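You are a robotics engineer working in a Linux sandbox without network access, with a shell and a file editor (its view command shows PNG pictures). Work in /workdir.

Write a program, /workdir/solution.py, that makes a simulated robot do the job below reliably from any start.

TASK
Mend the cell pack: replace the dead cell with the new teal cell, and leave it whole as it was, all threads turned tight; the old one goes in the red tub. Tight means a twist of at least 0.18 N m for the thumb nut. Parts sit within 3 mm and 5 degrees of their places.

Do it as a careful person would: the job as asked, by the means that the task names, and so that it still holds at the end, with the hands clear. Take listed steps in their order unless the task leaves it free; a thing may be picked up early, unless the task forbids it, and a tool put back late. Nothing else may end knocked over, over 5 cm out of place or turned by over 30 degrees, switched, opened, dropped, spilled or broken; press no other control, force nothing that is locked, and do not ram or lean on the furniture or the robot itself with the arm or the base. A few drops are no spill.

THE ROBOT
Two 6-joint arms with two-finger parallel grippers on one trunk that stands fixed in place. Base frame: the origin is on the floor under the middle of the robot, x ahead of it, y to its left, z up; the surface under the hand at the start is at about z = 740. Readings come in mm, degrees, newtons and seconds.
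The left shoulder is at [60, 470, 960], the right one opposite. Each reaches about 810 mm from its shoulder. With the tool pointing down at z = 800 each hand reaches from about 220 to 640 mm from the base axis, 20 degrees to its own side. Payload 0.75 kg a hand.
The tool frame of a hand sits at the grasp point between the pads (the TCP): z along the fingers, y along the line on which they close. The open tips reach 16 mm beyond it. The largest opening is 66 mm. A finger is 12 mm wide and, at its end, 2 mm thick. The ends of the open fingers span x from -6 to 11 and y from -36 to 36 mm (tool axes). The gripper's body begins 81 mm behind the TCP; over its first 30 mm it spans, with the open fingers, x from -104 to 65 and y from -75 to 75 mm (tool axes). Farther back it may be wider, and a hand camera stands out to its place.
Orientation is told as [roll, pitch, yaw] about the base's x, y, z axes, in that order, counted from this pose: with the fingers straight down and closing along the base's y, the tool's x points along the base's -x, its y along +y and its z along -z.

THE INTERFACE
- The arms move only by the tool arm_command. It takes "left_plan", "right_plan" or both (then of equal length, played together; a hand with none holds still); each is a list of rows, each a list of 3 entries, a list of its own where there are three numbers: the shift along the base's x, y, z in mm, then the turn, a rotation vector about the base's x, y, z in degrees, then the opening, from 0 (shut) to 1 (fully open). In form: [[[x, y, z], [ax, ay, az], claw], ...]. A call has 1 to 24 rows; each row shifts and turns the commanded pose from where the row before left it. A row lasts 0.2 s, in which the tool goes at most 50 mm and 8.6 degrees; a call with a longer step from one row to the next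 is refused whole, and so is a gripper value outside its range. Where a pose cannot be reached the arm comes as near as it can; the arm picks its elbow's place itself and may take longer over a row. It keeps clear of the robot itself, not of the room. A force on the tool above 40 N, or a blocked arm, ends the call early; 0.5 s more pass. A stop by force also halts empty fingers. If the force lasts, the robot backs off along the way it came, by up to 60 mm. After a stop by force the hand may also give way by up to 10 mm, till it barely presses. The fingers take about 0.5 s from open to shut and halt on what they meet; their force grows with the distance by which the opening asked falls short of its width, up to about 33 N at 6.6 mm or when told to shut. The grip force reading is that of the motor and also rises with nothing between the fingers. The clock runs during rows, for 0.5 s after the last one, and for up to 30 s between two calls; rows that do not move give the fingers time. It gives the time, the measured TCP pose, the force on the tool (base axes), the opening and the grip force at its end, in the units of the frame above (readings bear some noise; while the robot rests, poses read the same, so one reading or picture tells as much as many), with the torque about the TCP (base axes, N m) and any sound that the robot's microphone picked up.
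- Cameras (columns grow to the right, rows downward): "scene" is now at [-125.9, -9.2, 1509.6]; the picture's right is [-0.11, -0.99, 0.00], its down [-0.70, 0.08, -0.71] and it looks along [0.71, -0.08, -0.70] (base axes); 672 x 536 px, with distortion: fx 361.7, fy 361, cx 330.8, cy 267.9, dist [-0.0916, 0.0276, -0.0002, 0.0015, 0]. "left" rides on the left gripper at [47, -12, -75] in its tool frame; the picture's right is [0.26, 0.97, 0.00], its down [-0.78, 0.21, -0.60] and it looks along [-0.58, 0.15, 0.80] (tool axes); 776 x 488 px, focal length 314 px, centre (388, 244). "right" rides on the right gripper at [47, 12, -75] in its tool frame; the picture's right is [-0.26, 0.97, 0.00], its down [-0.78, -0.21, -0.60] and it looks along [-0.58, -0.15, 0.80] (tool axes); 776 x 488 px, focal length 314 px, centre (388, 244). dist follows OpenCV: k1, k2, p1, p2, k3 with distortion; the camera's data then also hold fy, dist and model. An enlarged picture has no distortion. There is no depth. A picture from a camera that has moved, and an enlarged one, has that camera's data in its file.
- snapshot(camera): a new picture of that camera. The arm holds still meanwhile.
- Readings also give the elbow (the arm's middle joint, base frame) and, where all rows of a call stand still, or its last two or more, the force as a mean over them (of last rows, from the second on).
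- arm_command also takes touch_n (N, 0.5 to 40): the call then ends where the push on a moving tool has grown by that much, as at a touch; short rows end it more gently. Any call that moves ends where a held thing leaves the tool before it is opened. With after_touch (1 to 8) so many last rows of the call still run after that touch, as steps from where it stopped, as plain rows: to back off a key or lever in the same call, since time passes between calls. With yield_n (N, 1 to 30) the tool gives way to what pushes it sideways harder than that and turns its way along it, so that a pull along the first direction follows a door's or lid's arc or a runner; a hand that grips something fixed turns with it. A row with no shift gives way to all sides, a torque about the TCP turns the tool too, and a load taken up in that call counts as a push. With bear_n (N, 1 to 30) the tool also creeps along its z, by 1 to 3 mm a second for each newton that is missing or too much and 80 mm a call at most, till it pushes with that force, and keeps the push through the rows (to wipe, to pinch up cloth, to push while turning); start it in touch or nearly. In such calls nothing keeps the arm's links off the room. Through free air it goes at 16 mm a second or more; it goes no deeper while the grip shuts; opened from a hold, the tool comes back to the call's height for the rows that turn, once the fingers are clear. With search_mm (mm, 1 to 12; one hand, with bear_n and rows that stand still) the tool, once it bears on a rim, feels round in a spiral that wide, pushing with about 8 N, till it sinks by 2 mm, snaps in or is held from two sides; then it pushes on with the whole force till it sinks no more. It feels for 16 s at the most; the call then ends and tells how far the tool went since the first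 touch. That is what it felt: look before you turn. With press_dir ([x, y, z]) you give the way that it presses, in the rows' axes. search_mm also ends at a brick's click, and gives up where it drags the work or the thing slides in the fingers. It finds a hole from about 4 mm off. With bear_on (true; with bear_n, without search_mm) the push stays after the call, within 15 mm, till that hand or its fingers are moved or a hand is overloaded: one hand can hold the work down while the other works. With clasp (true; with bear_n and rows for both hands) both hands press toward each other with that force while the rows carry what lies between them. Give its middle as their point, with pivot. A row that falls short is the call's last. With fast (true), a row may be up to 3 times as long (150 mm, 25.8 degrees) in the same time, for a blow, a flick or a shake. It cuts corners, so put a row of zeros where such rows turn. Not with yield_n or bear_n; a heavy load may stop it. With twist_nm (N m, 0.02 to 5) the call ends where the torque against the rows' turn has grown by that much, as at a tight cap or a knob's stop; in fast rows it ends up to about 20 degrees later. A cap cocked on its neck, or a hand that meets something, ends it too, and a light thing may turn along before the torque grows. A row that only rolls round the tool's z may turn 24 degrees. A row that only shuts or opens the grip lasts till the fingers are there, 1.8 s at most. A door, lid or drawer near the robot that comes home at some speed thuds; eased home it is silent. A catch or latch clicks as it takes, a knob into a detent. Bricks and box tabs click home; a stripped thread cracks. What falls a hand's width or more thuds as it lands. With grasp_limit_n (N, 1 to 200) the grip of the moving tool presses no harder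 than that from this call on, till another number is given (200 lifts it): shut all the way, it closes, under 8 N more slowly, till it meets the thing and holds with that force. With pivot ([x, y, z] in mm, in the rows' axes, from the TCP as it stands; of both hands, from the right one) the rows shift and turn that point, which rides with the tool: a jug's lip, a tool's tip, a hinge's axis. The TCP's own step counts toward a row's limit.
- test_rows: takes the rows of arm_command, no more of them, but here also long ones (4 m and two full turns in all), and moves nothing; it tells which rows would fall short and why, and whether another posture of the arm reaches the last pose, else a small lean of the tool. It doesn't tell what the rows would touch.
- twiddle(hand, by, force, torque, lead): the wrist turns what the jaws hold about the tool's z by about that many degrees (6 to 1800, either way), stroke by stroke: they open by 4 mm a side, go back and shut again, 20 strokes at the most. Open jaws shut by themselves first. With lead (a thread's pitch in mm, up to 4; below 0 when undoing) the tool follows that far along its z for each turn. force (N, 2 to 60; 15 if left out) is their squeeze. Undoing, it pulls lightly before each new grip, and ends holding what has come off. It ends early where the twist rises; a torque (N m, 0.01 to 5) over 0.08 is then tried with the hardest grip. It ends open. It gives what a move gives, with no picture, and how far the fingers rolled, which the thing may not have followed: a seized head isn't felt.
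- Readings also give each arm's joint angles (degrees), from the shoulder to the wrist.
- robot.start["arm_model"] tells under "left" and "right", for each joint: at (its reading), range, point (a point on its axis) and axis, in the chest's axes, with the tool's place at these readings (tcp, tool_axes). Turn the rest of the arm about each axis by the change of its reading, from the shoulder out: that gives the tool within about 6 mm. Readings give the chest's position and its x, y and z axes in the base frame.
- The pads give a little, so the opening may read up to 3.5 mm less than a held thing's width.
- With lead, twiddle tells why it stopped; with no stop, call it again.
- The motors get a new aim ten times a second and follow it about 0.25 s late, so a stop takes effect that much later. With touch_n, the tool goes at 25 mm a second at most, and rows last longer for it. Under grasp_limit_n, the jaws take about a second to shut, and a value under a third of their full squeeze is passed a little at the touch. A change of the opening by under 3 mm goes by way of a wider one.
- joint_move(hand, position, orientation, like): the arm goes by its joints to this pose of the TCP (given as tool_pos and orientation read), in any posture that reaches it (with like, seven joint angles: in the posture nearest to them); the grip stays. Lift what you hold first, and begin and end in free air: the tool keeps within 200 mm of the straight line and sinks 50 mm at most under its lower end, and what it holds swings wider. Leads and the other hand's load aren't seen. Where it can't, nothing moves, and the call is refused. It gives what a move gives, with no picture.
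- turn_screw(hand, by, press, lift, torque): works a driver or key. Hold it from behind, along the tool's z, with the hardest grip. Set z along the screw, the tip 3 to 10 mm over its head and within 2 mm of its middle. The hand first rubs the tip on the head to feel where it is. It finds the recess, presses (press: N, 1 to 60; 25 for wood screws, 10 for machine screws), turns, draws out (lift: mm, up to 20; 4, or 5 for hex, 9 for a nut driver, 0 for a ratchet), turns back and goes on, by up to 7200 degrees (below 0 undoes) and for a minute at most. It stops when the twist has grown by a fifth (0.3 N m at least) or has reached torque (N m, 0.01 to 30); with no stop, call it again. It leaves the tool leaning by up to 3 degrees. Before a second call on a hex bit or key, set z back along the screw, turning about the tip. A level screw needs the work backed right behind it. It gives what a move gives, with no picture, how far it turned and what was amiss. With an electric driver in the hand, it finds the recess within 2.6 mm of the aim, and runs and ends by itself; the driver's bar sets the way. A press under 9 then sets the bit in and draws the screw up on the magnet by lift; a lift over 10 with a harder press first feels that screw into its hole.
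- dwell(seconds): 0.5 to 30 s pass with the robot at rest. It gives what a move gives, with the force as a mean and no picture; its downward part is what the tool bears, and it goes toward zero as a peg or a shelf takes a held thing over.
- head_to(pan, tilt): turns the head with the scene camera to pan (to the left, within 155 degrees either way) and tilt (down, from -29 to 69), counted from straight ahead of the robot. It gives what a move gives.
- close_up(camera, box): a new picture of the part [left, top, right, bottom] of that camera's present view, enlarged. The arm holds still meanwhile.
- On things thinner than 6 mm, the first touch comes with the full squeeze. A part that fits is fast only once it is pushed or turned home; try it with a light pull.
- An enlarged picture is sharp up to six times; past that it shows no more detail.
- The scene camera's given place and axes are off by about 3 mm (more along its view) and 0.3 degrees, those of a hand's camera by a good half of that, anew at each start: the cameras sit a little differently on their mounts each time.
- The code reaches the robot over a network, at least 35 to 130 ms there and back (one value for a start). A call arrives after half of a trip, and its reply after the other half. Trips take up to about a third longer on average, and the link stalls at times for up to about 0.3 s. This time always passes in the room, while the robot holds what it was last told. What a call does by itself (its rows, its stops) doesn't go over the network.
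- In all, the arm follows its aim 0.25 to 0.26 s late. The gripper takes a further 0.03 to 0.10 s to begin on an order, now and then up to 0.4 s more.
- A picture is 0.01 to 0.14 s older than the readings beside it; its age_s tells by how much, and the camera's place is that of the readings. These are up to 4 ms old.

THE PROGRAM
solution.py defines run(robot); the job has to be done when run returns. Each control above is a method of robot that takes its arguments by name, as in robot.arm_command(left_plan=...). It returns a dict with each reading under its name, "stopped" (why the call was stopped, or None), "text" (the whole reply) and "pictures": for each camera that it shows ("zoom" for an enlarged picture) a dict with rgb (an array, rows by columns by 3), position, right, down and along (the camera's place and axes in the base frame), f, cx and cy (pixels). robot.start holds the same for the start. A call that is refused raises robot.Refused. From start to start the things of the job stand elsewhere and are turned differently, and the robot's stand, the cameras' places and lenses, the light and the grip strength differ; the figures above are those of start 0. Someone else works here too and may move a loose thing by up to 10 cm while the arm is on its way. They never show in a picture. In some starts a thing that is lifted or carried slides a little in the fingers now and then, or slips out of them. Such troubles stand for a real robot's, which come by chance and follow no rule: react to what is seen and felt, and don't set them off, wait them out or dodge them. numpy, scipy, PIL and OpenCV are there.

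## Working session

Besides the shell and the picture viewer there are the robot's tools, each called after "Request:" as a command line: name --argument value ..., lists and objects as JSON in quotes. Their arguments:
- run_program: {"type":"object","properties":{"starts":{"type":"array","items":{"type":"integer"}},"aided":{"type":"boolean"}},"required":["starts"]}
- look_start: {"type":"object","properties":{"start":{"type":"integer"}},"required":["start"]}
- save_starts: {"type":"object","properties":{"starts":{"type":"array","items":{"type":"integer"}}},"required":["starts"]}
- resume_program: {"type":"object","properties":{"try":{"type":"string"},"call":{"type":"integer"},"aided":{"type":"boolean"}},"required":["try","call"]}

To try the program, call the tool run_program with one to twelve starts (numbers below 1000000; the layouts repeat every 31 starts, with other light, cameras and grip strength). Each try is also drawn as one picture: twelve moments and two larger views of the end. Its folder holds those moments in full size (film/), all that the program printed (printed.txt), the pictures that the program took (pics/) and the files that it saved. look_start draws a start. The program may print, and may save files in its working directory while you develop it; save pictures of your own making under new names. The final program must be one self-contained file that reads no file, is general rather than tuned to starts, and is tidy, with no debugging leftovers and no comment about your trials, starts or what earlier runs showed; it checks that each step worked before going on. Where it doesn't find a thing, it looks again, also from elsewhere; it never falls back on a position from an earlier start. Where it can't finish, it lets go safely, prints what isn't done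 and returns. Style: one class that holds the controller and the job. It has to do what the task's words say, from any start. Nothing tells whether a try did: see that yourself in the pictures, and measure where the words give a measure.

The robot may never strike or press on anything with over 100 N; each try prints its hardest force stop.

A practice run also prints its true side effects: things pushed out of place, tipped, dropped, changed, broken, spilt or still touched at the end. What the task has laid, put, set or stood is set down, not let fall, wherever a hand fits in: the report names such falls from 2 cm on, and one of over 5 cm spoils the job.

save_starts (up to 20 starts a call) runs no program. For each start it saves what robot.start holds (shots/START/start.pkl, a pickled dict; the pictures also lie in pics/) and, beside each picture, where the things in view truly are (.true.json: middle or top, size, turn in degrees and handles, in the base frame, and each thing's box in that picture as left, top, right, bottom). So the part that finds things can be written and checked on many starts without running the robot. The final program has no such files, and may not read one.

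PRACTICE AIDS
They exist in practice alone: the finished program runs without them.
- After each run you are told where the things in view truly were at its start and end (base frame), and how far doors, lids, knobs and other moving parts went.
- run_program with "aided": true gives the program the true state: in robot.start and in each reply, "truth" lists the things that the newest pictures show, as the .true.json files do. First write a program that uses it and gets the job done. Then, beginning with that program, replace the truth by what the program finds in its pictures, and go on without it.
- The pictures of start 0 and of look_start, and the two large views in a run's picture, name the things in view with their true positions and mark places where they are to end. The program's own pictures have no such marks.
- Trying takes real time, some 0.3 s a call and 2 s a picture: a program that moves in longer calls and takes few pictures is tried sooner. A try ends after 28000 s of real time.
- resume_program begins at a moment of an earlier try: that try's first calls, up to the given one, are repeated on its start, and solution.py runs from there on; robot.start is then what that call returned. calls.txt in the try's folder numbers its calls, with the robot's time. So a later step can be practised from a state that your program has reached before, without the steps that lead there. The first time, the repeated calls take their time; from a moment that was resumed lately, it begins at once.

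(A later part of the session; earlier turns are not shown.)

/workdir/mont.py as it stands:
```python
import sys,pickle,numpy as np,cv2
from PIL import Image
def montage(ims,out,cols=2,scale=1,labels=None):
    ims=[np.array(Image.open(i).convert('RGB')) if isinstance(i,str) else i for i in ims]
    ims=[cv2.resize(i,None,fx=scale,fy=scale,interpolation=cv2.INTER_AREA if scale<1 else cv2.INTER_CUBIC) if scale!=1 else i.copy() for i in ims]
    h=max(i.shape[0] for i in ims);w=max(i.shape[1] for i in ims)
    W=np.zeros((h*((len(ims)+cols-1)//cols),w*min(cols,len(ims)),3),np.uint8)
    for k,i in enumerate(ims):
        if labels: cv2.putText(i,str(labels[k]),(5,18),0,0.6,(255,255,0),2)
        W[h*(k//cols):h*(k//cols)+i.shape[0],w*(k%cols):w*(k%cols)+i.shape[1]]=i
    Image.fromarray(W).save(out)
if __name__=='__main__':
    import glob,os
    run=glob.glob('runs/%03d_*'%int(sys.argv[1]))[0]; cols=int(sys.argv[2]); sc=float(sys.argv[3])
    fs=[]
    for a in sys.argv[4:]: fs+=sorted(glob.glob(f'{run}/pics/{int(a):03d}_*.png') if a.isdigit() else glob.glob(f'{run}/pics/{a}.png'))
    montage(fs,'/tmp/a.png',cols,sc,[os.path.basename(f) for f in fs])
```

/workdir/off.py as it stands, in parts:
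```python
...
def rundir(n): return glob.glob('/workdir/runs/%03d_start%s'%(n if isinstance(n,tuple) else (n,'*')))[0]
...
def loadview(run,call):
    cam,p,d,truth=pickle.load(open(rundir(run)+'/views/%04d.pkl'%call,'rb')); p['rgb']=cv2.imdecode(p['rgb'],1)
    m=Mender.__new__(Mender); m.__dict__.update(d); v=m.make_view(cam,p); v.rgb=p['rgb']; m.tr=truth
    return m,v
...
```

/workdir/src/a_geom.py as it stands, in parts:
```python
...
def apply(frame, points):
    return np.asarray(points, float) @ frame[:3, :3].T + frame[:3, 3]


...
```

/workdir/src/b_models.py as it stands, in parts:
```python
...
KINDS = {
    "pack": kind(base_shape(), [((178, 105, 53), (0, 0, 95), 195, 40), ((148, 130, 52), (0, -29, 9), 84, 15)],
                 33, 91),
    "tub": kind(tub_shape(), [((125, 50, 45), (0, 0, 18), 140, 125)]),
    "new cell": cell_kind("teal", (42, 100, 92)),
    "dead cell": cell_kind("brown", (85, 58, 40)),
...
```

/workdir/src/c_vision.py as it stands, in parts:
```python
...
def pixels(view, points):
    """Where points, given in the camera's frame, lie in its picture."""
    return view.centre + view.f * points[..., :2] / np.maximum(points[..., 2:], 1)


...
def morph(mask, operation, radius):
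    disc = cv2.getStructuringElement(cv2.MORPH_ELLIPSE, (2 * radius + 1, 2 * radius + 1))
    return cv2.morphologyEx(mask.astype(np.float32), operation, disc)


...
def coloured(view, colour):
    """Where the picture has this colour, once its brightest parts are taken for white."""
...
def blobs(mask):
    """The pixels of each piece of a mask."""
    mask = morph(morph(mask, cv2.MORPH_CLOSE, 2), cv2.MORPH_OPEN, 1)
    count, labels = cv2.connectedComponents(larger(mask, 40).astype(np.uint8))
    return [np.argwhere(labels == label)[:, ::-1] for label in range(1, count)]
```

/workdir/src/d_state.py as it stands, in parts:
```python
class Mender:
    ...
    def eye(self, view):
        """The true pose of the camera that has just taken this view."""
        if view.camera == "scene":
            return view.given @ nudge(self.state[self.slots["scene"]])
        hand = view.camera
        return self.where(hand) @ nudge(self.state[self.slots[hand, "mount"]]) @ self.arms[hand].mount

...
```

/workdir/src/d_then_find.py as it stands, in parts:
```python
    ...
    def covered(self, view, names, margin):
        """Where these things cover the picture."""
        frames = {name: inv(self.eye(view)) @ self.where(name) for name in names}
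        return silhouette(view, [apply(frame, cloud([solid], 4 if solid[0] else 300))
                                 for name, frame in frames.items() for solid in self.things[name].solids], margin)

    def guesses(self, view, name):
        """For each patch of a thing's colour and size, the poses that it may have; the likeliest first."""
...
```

```bash
cd /workdir && for s in 201 202 107 208; do echo == $s $(ls runs/035_start$s/views | tail -14 | sed 's/.pkl//; s/^0*//' | tr '\n' ' '); done; cat > t34.py <<'E'
from off import *
import os
ims=[];L=[]
for r,s in ((35,201),(35,202),(35,107),(35,208),(32,208),(32,201)):
    fs=sorted(os.listdir(rundir((r,s))+'/views'))
    for f in fs[-12:-10]:
        m,v=loadview((r,s),int(f[:4]))
        t=[t for t in m.tr or [] if t['name']=='charge board']
        c=coloured(v,KINDS['board'].patches[0][0]); im=v.rgb.copy(); im[morph(c,cv2.MORPH_GRADIENT,1)>0]=(0,255,0)
        print(r,s,f,v.camera,t and (t[0]['centre'],t[0].get('tilt')),len(m.guesses(v,'board')))
        if t:
            p=pixels(v,apply(inv(m.eye(v)),t[0]['centre'])).astype(int); im=np.pad(im,((130,130),(130,130),(0,0)))[max(p[1],0):p[1]+260,max(p[0],0):p[0]+260]
            ims.append(im); L.append('%d %s'%(s,f[:4]))
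montage(ims,'/tmp/a.png',4,1.5,L)
E
python3 t34.py
```

```text
== 201 188 195 203 206 209 212 215 217 219 221 225 227 229 231
== 202 262 266 272 275 278 281 284 286 288 290 294 296 298 300
== 107 396 403 410 413 416 419 422 424 426 428 432 434 436 438
== 208 417 424 434 437 440 443 446 448 450 452 456 458 460 462
35 201 0203.pkl scene ([294.0, -23.0, 745.0], 180) 0
35 201 0206.pkl scene ([294.0, -23.0, 745.0], 180) 0
35 202 0272.pkl scene ([402.0, 68.0, 745.0], 180) 0
35 202 0275.pkl scene ([402.0, 68.0, 745.0], 180) 0
35 107 0410.pkl scene ([519.0, 436.0, 750.0], 177) 0
35 107 0413.pkl scene ([519.0, 436.0, 750.0], 177) 0
35 208 0434.pkl scene ([421.0, 80.0, 747.0], 172) 0
35 208 0437.pkl scene ([421.0, 80.0, 747.0], 172) 0
32 208 0262.pkl scene ([425.0, 283.0, 747.0], 175) 0
32 208 0265.pkl scene ([425.0, 283.0, 747.0], 175) 0
32 201 0201.pkl scene ([332.0, 134.0, 752.0], 156) 0
32 201 0204.pkl scene ([332.0, 134.0, 752.0], 156) 0
```

View /tmp/a.png

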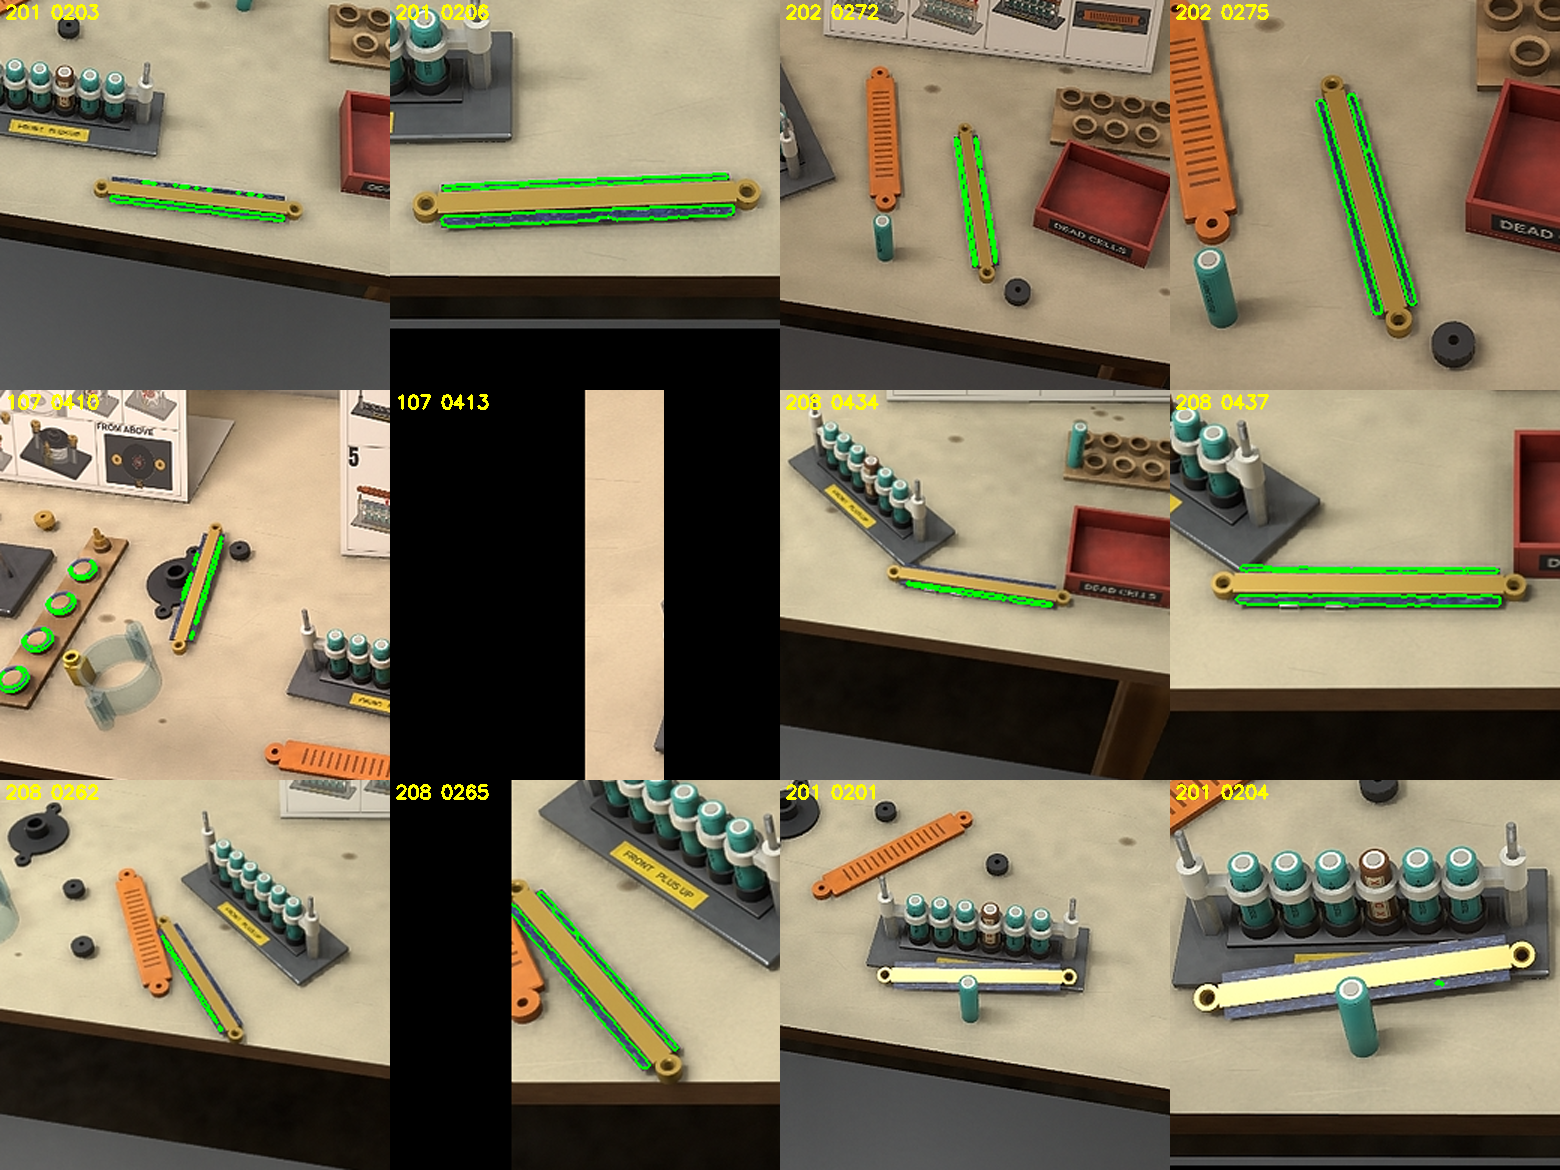

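```bash
cd /workdir && ./lg 32_204 | grep -A14 "DROP board" | cut -c1-90; for s in 203 209; do ./lg 32_$s | grep -A3 "DROP board" | tail -2| cut -c1-90; done; cat > t35.py <<'E'
from off import *
import re
for d in sorted(glob.glob('runs/03[01]_*'))+['runs/032_start206']:
    r=int(d[5:8]); s=int(d.split('start')[1]); txt=open(d+'/log.txt').read(); out=[]
    if 'MARK 9' not in txt: continue
    seg=txt.split('MARK 8')[1].split('MARK')[0]; f=[int(x) for x in re.findall(r'fit (\d+) scene tub',seg)]
    for c in (f[0],f[-1]):
        m,v=loadview((r,s),c)
        inside = coloured(v, KINDS['dead cell'].patches[0][0]) & m.covered(v, ["tub"], 0)
        out.append(sum(len(x) for x in blobs(morph(inside, cv2.MORPH_OPEN, 2))))
    print(s,out,end='; ')
E
python3 t35.py; ./lg 32_206 | grep -A5 "DROP dead" | cut -c1-90
```

```text
 ! DROP board at [495. 183. 863.] [0. 0. 123.]
the board has slipped from the fingers; trying again
 fit 209 left pack 140 0.74 [0.3 0.5 -0.1 0.1 -0. -0.]
 fit 209 left board 35 0.58 [-0. -0.1 0.6 0. 0. 0.]
 fit 214 scene board 39 0.56 [8.6 -1.4 3.5 -0.1 -0.4 -0.]
 fit 214 scene board 57 0.70 [-8.3 1.4 3.5 0.1 0.5 0.]
 fit 216 left board 0 0.02 [-0.6 7.6 -0.6 -0. 0. 1.6]
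 fit 216 left board 0 0.04 [-0.5 -10.7 -0.2 0. 0. -4.7]
 fit 221 scene board 40 0.57 [9.1 -0.6 3.3 -0. -0.1 -0.]
 fit 221 scene board 55 0.72 [-6.6 0.6 3.2 0.1 0.5 0.2]
 fit 223 left board 0 0.08 [7.5 21.5 0.1 -0. -0.1 6.2]
 fit 223 left board 0 0.05 [-0.1 -17.8 -0.8 0. 0. -1.8]
 fit 228 scene board 38 0.54 [9.5 -0.3 3.4 -0.1 -0.1 -0.1]
 fit 228 scene board 54 0.67 [-8.4 0.2 3.5 0.1 0.3 0.1]
 fit 230 left board 0 0.04 [1.2 9.4 -0.5 -0. 0. 3.7]
 fit 186 left pack 128 0.66 [-0.9 0.5 0.2 0.1 0.1 0.]
 fit 186 left board 87 0.88 [-0.2 0.2 0. -0.1 -0.1 0.]
 fit 157 left pack 166 0.76 [-0.2 0.6 0.2 0.1 0. -0.]
 fit 157 left board 83 0.88 [-0. 0. -0.1 -0.1 -0. -0.]
1 [5282, 8573]; 15 [5533, 6507]; 16 [2924, 5305]; 18 [5671, 9255]; 23 [3984, 8561]; 25 [5041, 7798]; 26 [4661, 7264]; 28 [5192, 8169]; 30 [4493, 6319]; 6 [3828, 5628]; 100 [8590, 10456]; 101 [4839, 7385]; 102 [5578, 8414]; 103 [4468, 7944]; 104 [961, 5008]; 105 [5193, 7854]; 106 [8710, 11777]; 107 [5820, 9113]; 115 [5063, 8205]; 120 [7241, 9414]; 93 [3044, 5818]; 96 [5041, 8193]; 206 [4560, 4560];  ! DROP dead cell at [407. 181. 833.] [14. -0. 93.]
the dead cell has slipped from the fingers; trying again
 fit 218 scene tub 673 1.00 [0.7 -1.7 -0.5 -0. 0. 0.]
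 find 218 dead cell False 0.2s
 ! FOUND dead cell False true [([13.0, 0.0, 45.0], 0)]
MARK 9 fit the new cell 218 t 445.3
```

```bash
cd /workdir && ls && wc -l src/*.py && cat build.sh final.sh && cat src/a_geom.py src/b_models.py
```

```text
005_start12.pk
006_start5.pk
__pycache__
ba.py
br
build.sh
chk
e1.py
e2.py
e3.py
e4.py
e5.py
e6.py
e7.py
ed.py
ev
exp.py
exp0.py
exp1.py
exp_drop.py
final.sh
fit6.pkl
fv
kin0.py
lg
lib0.py
lib1.py
mask5.npy
mock.py
mont.py
off.py
pics
plot.py
runs
shots
solution.py
src
src_025
src_028
st
start0
summ.py
summ2.py
t1.py
t10.py
t11.py
t12.py
t13.py
t14.py
t15.py
t2.py
t20.py
t21.py
t22.py
t23.py
t24.py
t25.py
t26.py
t27.py
t28.py
t29.py
t3.py
t30.py
t31.py
t32.py
t33.py
t34.py
t35.py
t4.py
t5.py
t6.py
t7.py
t8.py
t9.py
tw
vis0.py
  121 src/a_geom.py
  137 src/b_models.py
  256 src/c_vision.py
  246 src/d_state.py
  165 src/d_then_find.py
  189 src/e_move.py
  126 src/f_plan.py
  194 src/g_handle.py
  243 src/h_job.py
   96 src/x_dev.py
 1773 total
#!/bin/bash
cd /workdir; cat src/[a-w]_*.py src/x_dev.py exp.py > solution.py; python3 -m py_compile solution.py
#!/bin/bash
cd /workdir; cat src/[a-w]_*.py > solution.py; python3 -m py_compile solution.py; wc -l solution.py
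"""Mend the cell pack: swap its dead cell for the new one and screw it shut again.

The arms' readings are degrees off, so all fine work goes by sight: the outlines of simple
solid models are fitted to the pictures, and one Kalman filter holds the errors of both arms
and all cameras together with the poses of the parts.
Lengths are in mm and angles in degrees; a pose is a 4 x 4 matrix.
"""
import contextlib
import itertools
from types import SimpleNamespace

import cv2
import numpy as np
from numpy.linalg import inv, norm
from scipy.spatial import cKDTree
from scipy.spatial.transform import Rotation

TABLE = 740.0
HANDS = ("left", "right")
JOINTS = [0, 1, 3, 4, 5, 6]                              # the readings that belong to real joints
SLACK = np.array([0.18, 0.15, 0.48, 0.12, 0.2, 0.2])     # by so much a joint trails its command
SCATTER = np.array([0.1, 0.15, 0.2, 0.12, 0.15, 0.15])   # and by so much it stops at random
REBASED = [4, 4, 4, 0.7, 0.7, 1.5]                       # how roughly the aim is known after a stop
DRIFT = np.array([0.3, 0.3, 0.3, 0.1, 0.1, 0.1])         # what the calibration leaves unexplained
FIT_FLOOR = [0.1, 0.1, 0.1, 0.05, 0.05, 0.05]            # no fit is trusted further than this
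NUDGED = [7, 7, 0, 0, 0, 4]                              # so far a thing may be pushed on the table
SLIPPED = [5, 5, 3, 6, 6, 4]                             # and so far it may slide in the fingers
SPAN = 66.0                                              # the jaws' largest opening
TIP = 16.0                                               # the fingertips, beyond the TCP
PAD = 2.6                                                # the fingers' middle, along the tool's x
WRIST = 200.0                                            # the wrist, behind the TCP
STRETCH = 592.0                                          # the wrist stays so near to the shoulder
HANDY = 535.0                                            # fine work is done within this reach
CEILING = TABLE + 135                                    # hands and loads travel above this
MAP = np.mgrid[100:900:4, -900:900:4, TABLE:TABLE + 1].reshape(3, -1).T
MAP_SHAPE, MAP_STEP = (200, 450), 4


class Mishap(Exception):
    """A step has gone wrong and may be tried again, once the thing that is lost (if any) has been found."""

    def __init__(self, what, lost=None):
        super().__init__(what)
        self.lost = lost


# ---------------------------------------------------------------- poses

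def pose(shift=(0, 0, 0), turn=(0, 0, 0)):
    """The pose with this shift and this rotation vector."""
    result = np.eye(4)
    result[:3, :3] = cv2.Rodrigues(np.radians(np.asarray(turn, float)))[0]
    result[:3, 3] = shift
    return result


def nudge(six):
    return pose(six[:3], six[3:])


def yawed(angle, shift=(0, 0, 0)):
    return pose(shift, (0, 0, angle))


def gap(to, start):
    """The shift and the rotation vector that lead from one pose to another, in outer axes."""
    turn = Rotation.from_matrix(to[:3, :3] @ start[:3, :3].T).as_rotvec(degrees=True)
    return np.concatenate([to[:3, 3] - start[:3, 3], turn])


def own_gap(to, start):
    """The same in the axes of the starting pose."""
    return gap(inv(start) @ to, np.eye(4))


def apply(frame, points):
    return np.asarray(points, float) @ frame[:3, :3].T + frame[:3, 3]


def raised(frame, height):
    return pose((0, 0, height)) @ frame


def heading(vector):
    return np.degrees(np.arctan2(vector[1], vector[0]))


def tilt(frame):
    return np.degrees(np.arccos(np.clip(frame[2, 2], -1, 1)))


def wrap(angle):
    return (angle + 180) % 360 - 180


def tool_at(point, yaw, lean=0):
    """The tool pointing down at a point, its fingers leaning toward the heading `yaw`."""
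    return yawed(yaw, point) @ pose(turn=(0, 180 - lean, 0))


def aloft(tool, load):
    """The tool raised till its fingertips and its load (points in its frame) clear all things."""
    return raised(tool, max(CEILING - apply(tool, np.r_[[(0, 0, TIP)], load])[:, 2].min(), 0))


def excess(value, free, unit):
    """A cost that grows as a value goes beyond what is free."""
    return (np.maximum(value - free, 0) / unit) ** 2


def cheapest(options, extra):
    """Of (cost, option) pairs, the least sum of cost and extra(option), with its option."""
    best, choice = np.inf, None
    for cost, option in sorted(options, key=lambda pair: pair[0]):
        if cost > 0.8 * best:
            break
        cost += extra(option)
        if cost < best:
            best, choice = cost, option
    return best, choice


# ---------------------------------------------------------------- the parts' shapes
# A solid is a row: round or not, lowest corner, highest corner, colour. A part's origin is the
# middle of its underside; the pack's x runs along the cells and its label lies toward -y.

COLOUR = dict(table=(165, 155, 135), plate=(88, 90, 102), tray=(58, 58, 64), label=(185, 160, 40),
              black=(42, 42, 44), steel=(135, 135, 135), teal=(30, 125, 120), brown=(85, 50, 30),
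              white=(175, 170, 162), brass=(140, 105, 35), blue=(40, 52, 95), orange=(190, 95, 35),
              slot=(115, 60, 30), nut=(50, 50, 54), hole=(15, 15, 15), red=(140, 50, 48),
              wall=(95, 32, 28), stud=(95, 95, 100), vague=(0, 0, 0))
POSTS = (-96.0, 96.0)
SOCKETS = (-65.0, -39.0, -13.0, 13.0, 39.0, 65.0)
STUD_TOP, SPACER_TOP = 108.0, 62.0
THREAD = 6.4     # a nut comes free when it has risen so far
TIGHT = 0.24     # the twist, in N m, with which it is done up
STROKE = 0.91    # and it rises so far in one stroke of the wrist


def block(colour, half_x, half_y, low, high, x=0.0, y=0.0):
    return (0, x - half_x, y - half_y, low, x + half_x, y + half_y, high) + COLOUR[colour]


def drum(colour, radius, low, high, x=0.0):
    return (1, x - radius, -radius, low, x + radius, radius, high) + COLOUR[colour]


def base_shape():
    solids = [block("vague", 117, 41, 0, 5), block("plate", 115.8, 40, 5, 8.4),
              block("plate", 115.1, 39.3, 5, 9.1), block("tray", 84.8, 15.5, 9.1, 13.1),
              block("label", 42, 7.65, 9.1, 9.2, y=-28.85)]
    for x in POSTS:
        solids += [drum("vague", 7, 9.1, 52, x), drum("white", 8, 52, 78, x), drum("vague", 4, 78, 78.05, x),
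                   block("white", 6, 4.5, 52.5, 62, 0.86 * x),
                   drum("stud", 2.95, 78, 105, x), drum("vague", 3, 105, STUD_TOP, x)]
    for x in SOCKETS:
        solids += [drum("black", 12.3, 13.1, 25.1, x), drum("white", 13.6, 52.5, 62, x),
                   drum("vague", 10, 62, 62.05, x)]
    return np.array(solids)


def cell_shape(colour, x=0.0):
    return np.array([drum(colour, 9, 0, 62.9, x), drum(colour, 8.1, 1, 64.1, x), drum("table", 8.3, -0.05, 0, x),
                     drum("white", 6.45, 64.1, 64.2, x), drum("vague", 5.2, 64.2, 65, x)])


def row_shape(sockets):
    return np.concatenate([cell_shape("teal", x) for x in sockets])


def board_shape():
    return np.array([drum("brass", 7.9, 0, 10, x) for x in POSTS]
                    + [drum("vague", 3.8, 10, 10.05, x) for x in POSTS]
                    + [block("blue", 87, 14, 2.9, 4.3), block("vague", 90, 7, 1, 2.9)]
                    + [block("steel", 6.3, 7, 4.3, 9.8, x, -8) for x in (22, 52)])


def cover_shape():
    return np.array([drum("orange", 10.8, 0, 9, x) for x in POSTS]
                    + [block("orange", 87.3, 17, 0.9, 7.75), block("orange", 86.5, 16.2, 0.1, 8.55)]
                    + [block("slot", 1.5, 10, 8.55, 8.6, 9 * i) for i in range(-7, 8)])


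def nut_shape():
    return np.array([drum("nut", 6, 0, 4), drum("nut", 12.7, 4, 14.4), drum("hole", 3.15, 14.4, 14.45)])


def tub_shape():
    solids = [block("red", 61, 51, 0, 4)]
    for side, (colour, low, high) in itertools.product((-1, 1), (("wall", 0, 33.8), ("red", 33.8, 33.9))):
        solids += [block(colour, 62, 2, low, high, y=50 * side), block(colour, 2, 52, low, high, 60 * side)]
    return np.array(solids)


def cloud(solids, step=4):
    """Points that fill the solids."""
    points = []
    for solid in np.asarray(solids):
        low, high = solid[1:4], solid[4:7]
        sides = [np.linspace(a, b, int((b - a) / step) + 2) for a, b in zip(low, high)]
        grid = np.stack(np.meshgrid(*sides), -1).reshape(-1, 3)
        inside = norm(grid[:, :2] - (low + high)[:2] / 2, axis=1) < (high - low)[0] / 2 + 1
        points.append(grid[inside] if solid[0] else grid)
    return np.concatenate(points)


def kind(solids, patches, girth=0.0, pinch=0.0, step=180, tilts=(0,)):
    """A kind of thing: the patches that give it away (colour, middle, length, width), its width in the jaws,
    which close at a height and at every step round it, and the tilts at which it comes to rest."""
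    points = cloud(solids)
    rests = [pose(turn=(0, angle, 0)) for angle in tilts]
    return SimpleNamespace(solids=solids, points=points, patches=patches, girth=girth, pinch=pinch, step=step,
                           rests=[raised(rest, -apply(rest, points)[:, 2].min()) for rest in rests])


def grips(name, leans=(0,), step=None):
    """The tool's poses, in a thing's frame, that grip it with the fingers leaning by these angles."""
    pinch = KINDS[name].pinch
    slope = -1 / 8 if "cell" in name else 1 / 30
    return [tool_at((0, 0, pinch + slope * abs(lean)), yaw, lean) @ pose((-1.5 * ("cell" in name), 0, -10))
            for lean in leans for yaw in range(0, 360, step or KINDS[name].step)]


def cell_kind(colour, look):
    return kind(cell_shape(colour), [(look, (0, 0, 32), 72, 19)], 16.5, 58, 15, (0, 90))


END_FOR_END = pose((0, 0, 64), (180, 0, 0))
NUTS = ("first nut", "second nut")
ROUND = NUTS + ("new cell", "dead cell")
KINDS = {
    "pack": kind(base_shape(), [((178, 105, 53), (0, 0, 95), 195, 40), ((148, 130, 52), (0, -29, 9), 84, 15)],
                 33, 91),
    "tub": kind(tub_shape(), [((125, 50, 45), (0, 0, 18), 140, 125)]),
    "new cell": cell_kind("teal", (42, 100, 92)),
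    "dead cell": cell_kind("brown", (85, 58, 40)),
    "board": kind(board_shape(), [((42, 52, 85), (0, 0, 4), 174, 28)], 27.3, 4.5),
    "cover": kind(cover_shape(), [((178, 105, 53), (0, 0, 5), 210, 40)], 33, 7.5),
    **dict.fromkeys(NUTS, kind(nut_shape(), [((46, 46, 48), (0, 0, 8), 35, 26)], 24, 9, 30))}

# A finger, with y counted from its gripping edge: its straight outlines, and two hulls round it.
FINGER_LINES = np.array([[(7.97, 2.95, 14), (13.25, 14.4, -12)], [(-2.81, 0.1, 14), (-18.69, 4.57, -30)],
                         [(6.5, -0.04, 16), (-1, -0.08, 16)]])
FINGER_HULLS = [np.array([(7.6, 0, 16), (7.6, 2.1, 16), (-2.1, 0, 16), (19, 5.5, -38.5), (18.6, 26, -38.5),
                          (-33, 8.5, -70), (-33, 24, -70), (20, 7, -70), (20, 24, -70)]),
                np.array([(x, y, z) for y in (6, 24.5)
                          for x, z in ((19, -38.5), (26.5, -45), (29, -51), (27, -57), (21, -62))])]

FINGER = np.concatenate([np.linspace(a, b, 8) for hull in FINGER_HULLS for a, b in zip(hull, np.roll(hull, 3, 0))])
PALM = cloud([block("black", 67, 75, -111, -81, -37), block("black", 16, 30, -100, -68, 52),
              block("black", 35, 40, -WRIST, -111)], 16)
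JOINT = cloud([drum("black", 40, -35, 35)], 20)


def on_fingers(points, opening):
    """Points of a finger, in the tool's frame, for either finger."""
    return [(points + (0, opening / 2, 0)) * (1, side, 1) for side in (-1, 1)]
```

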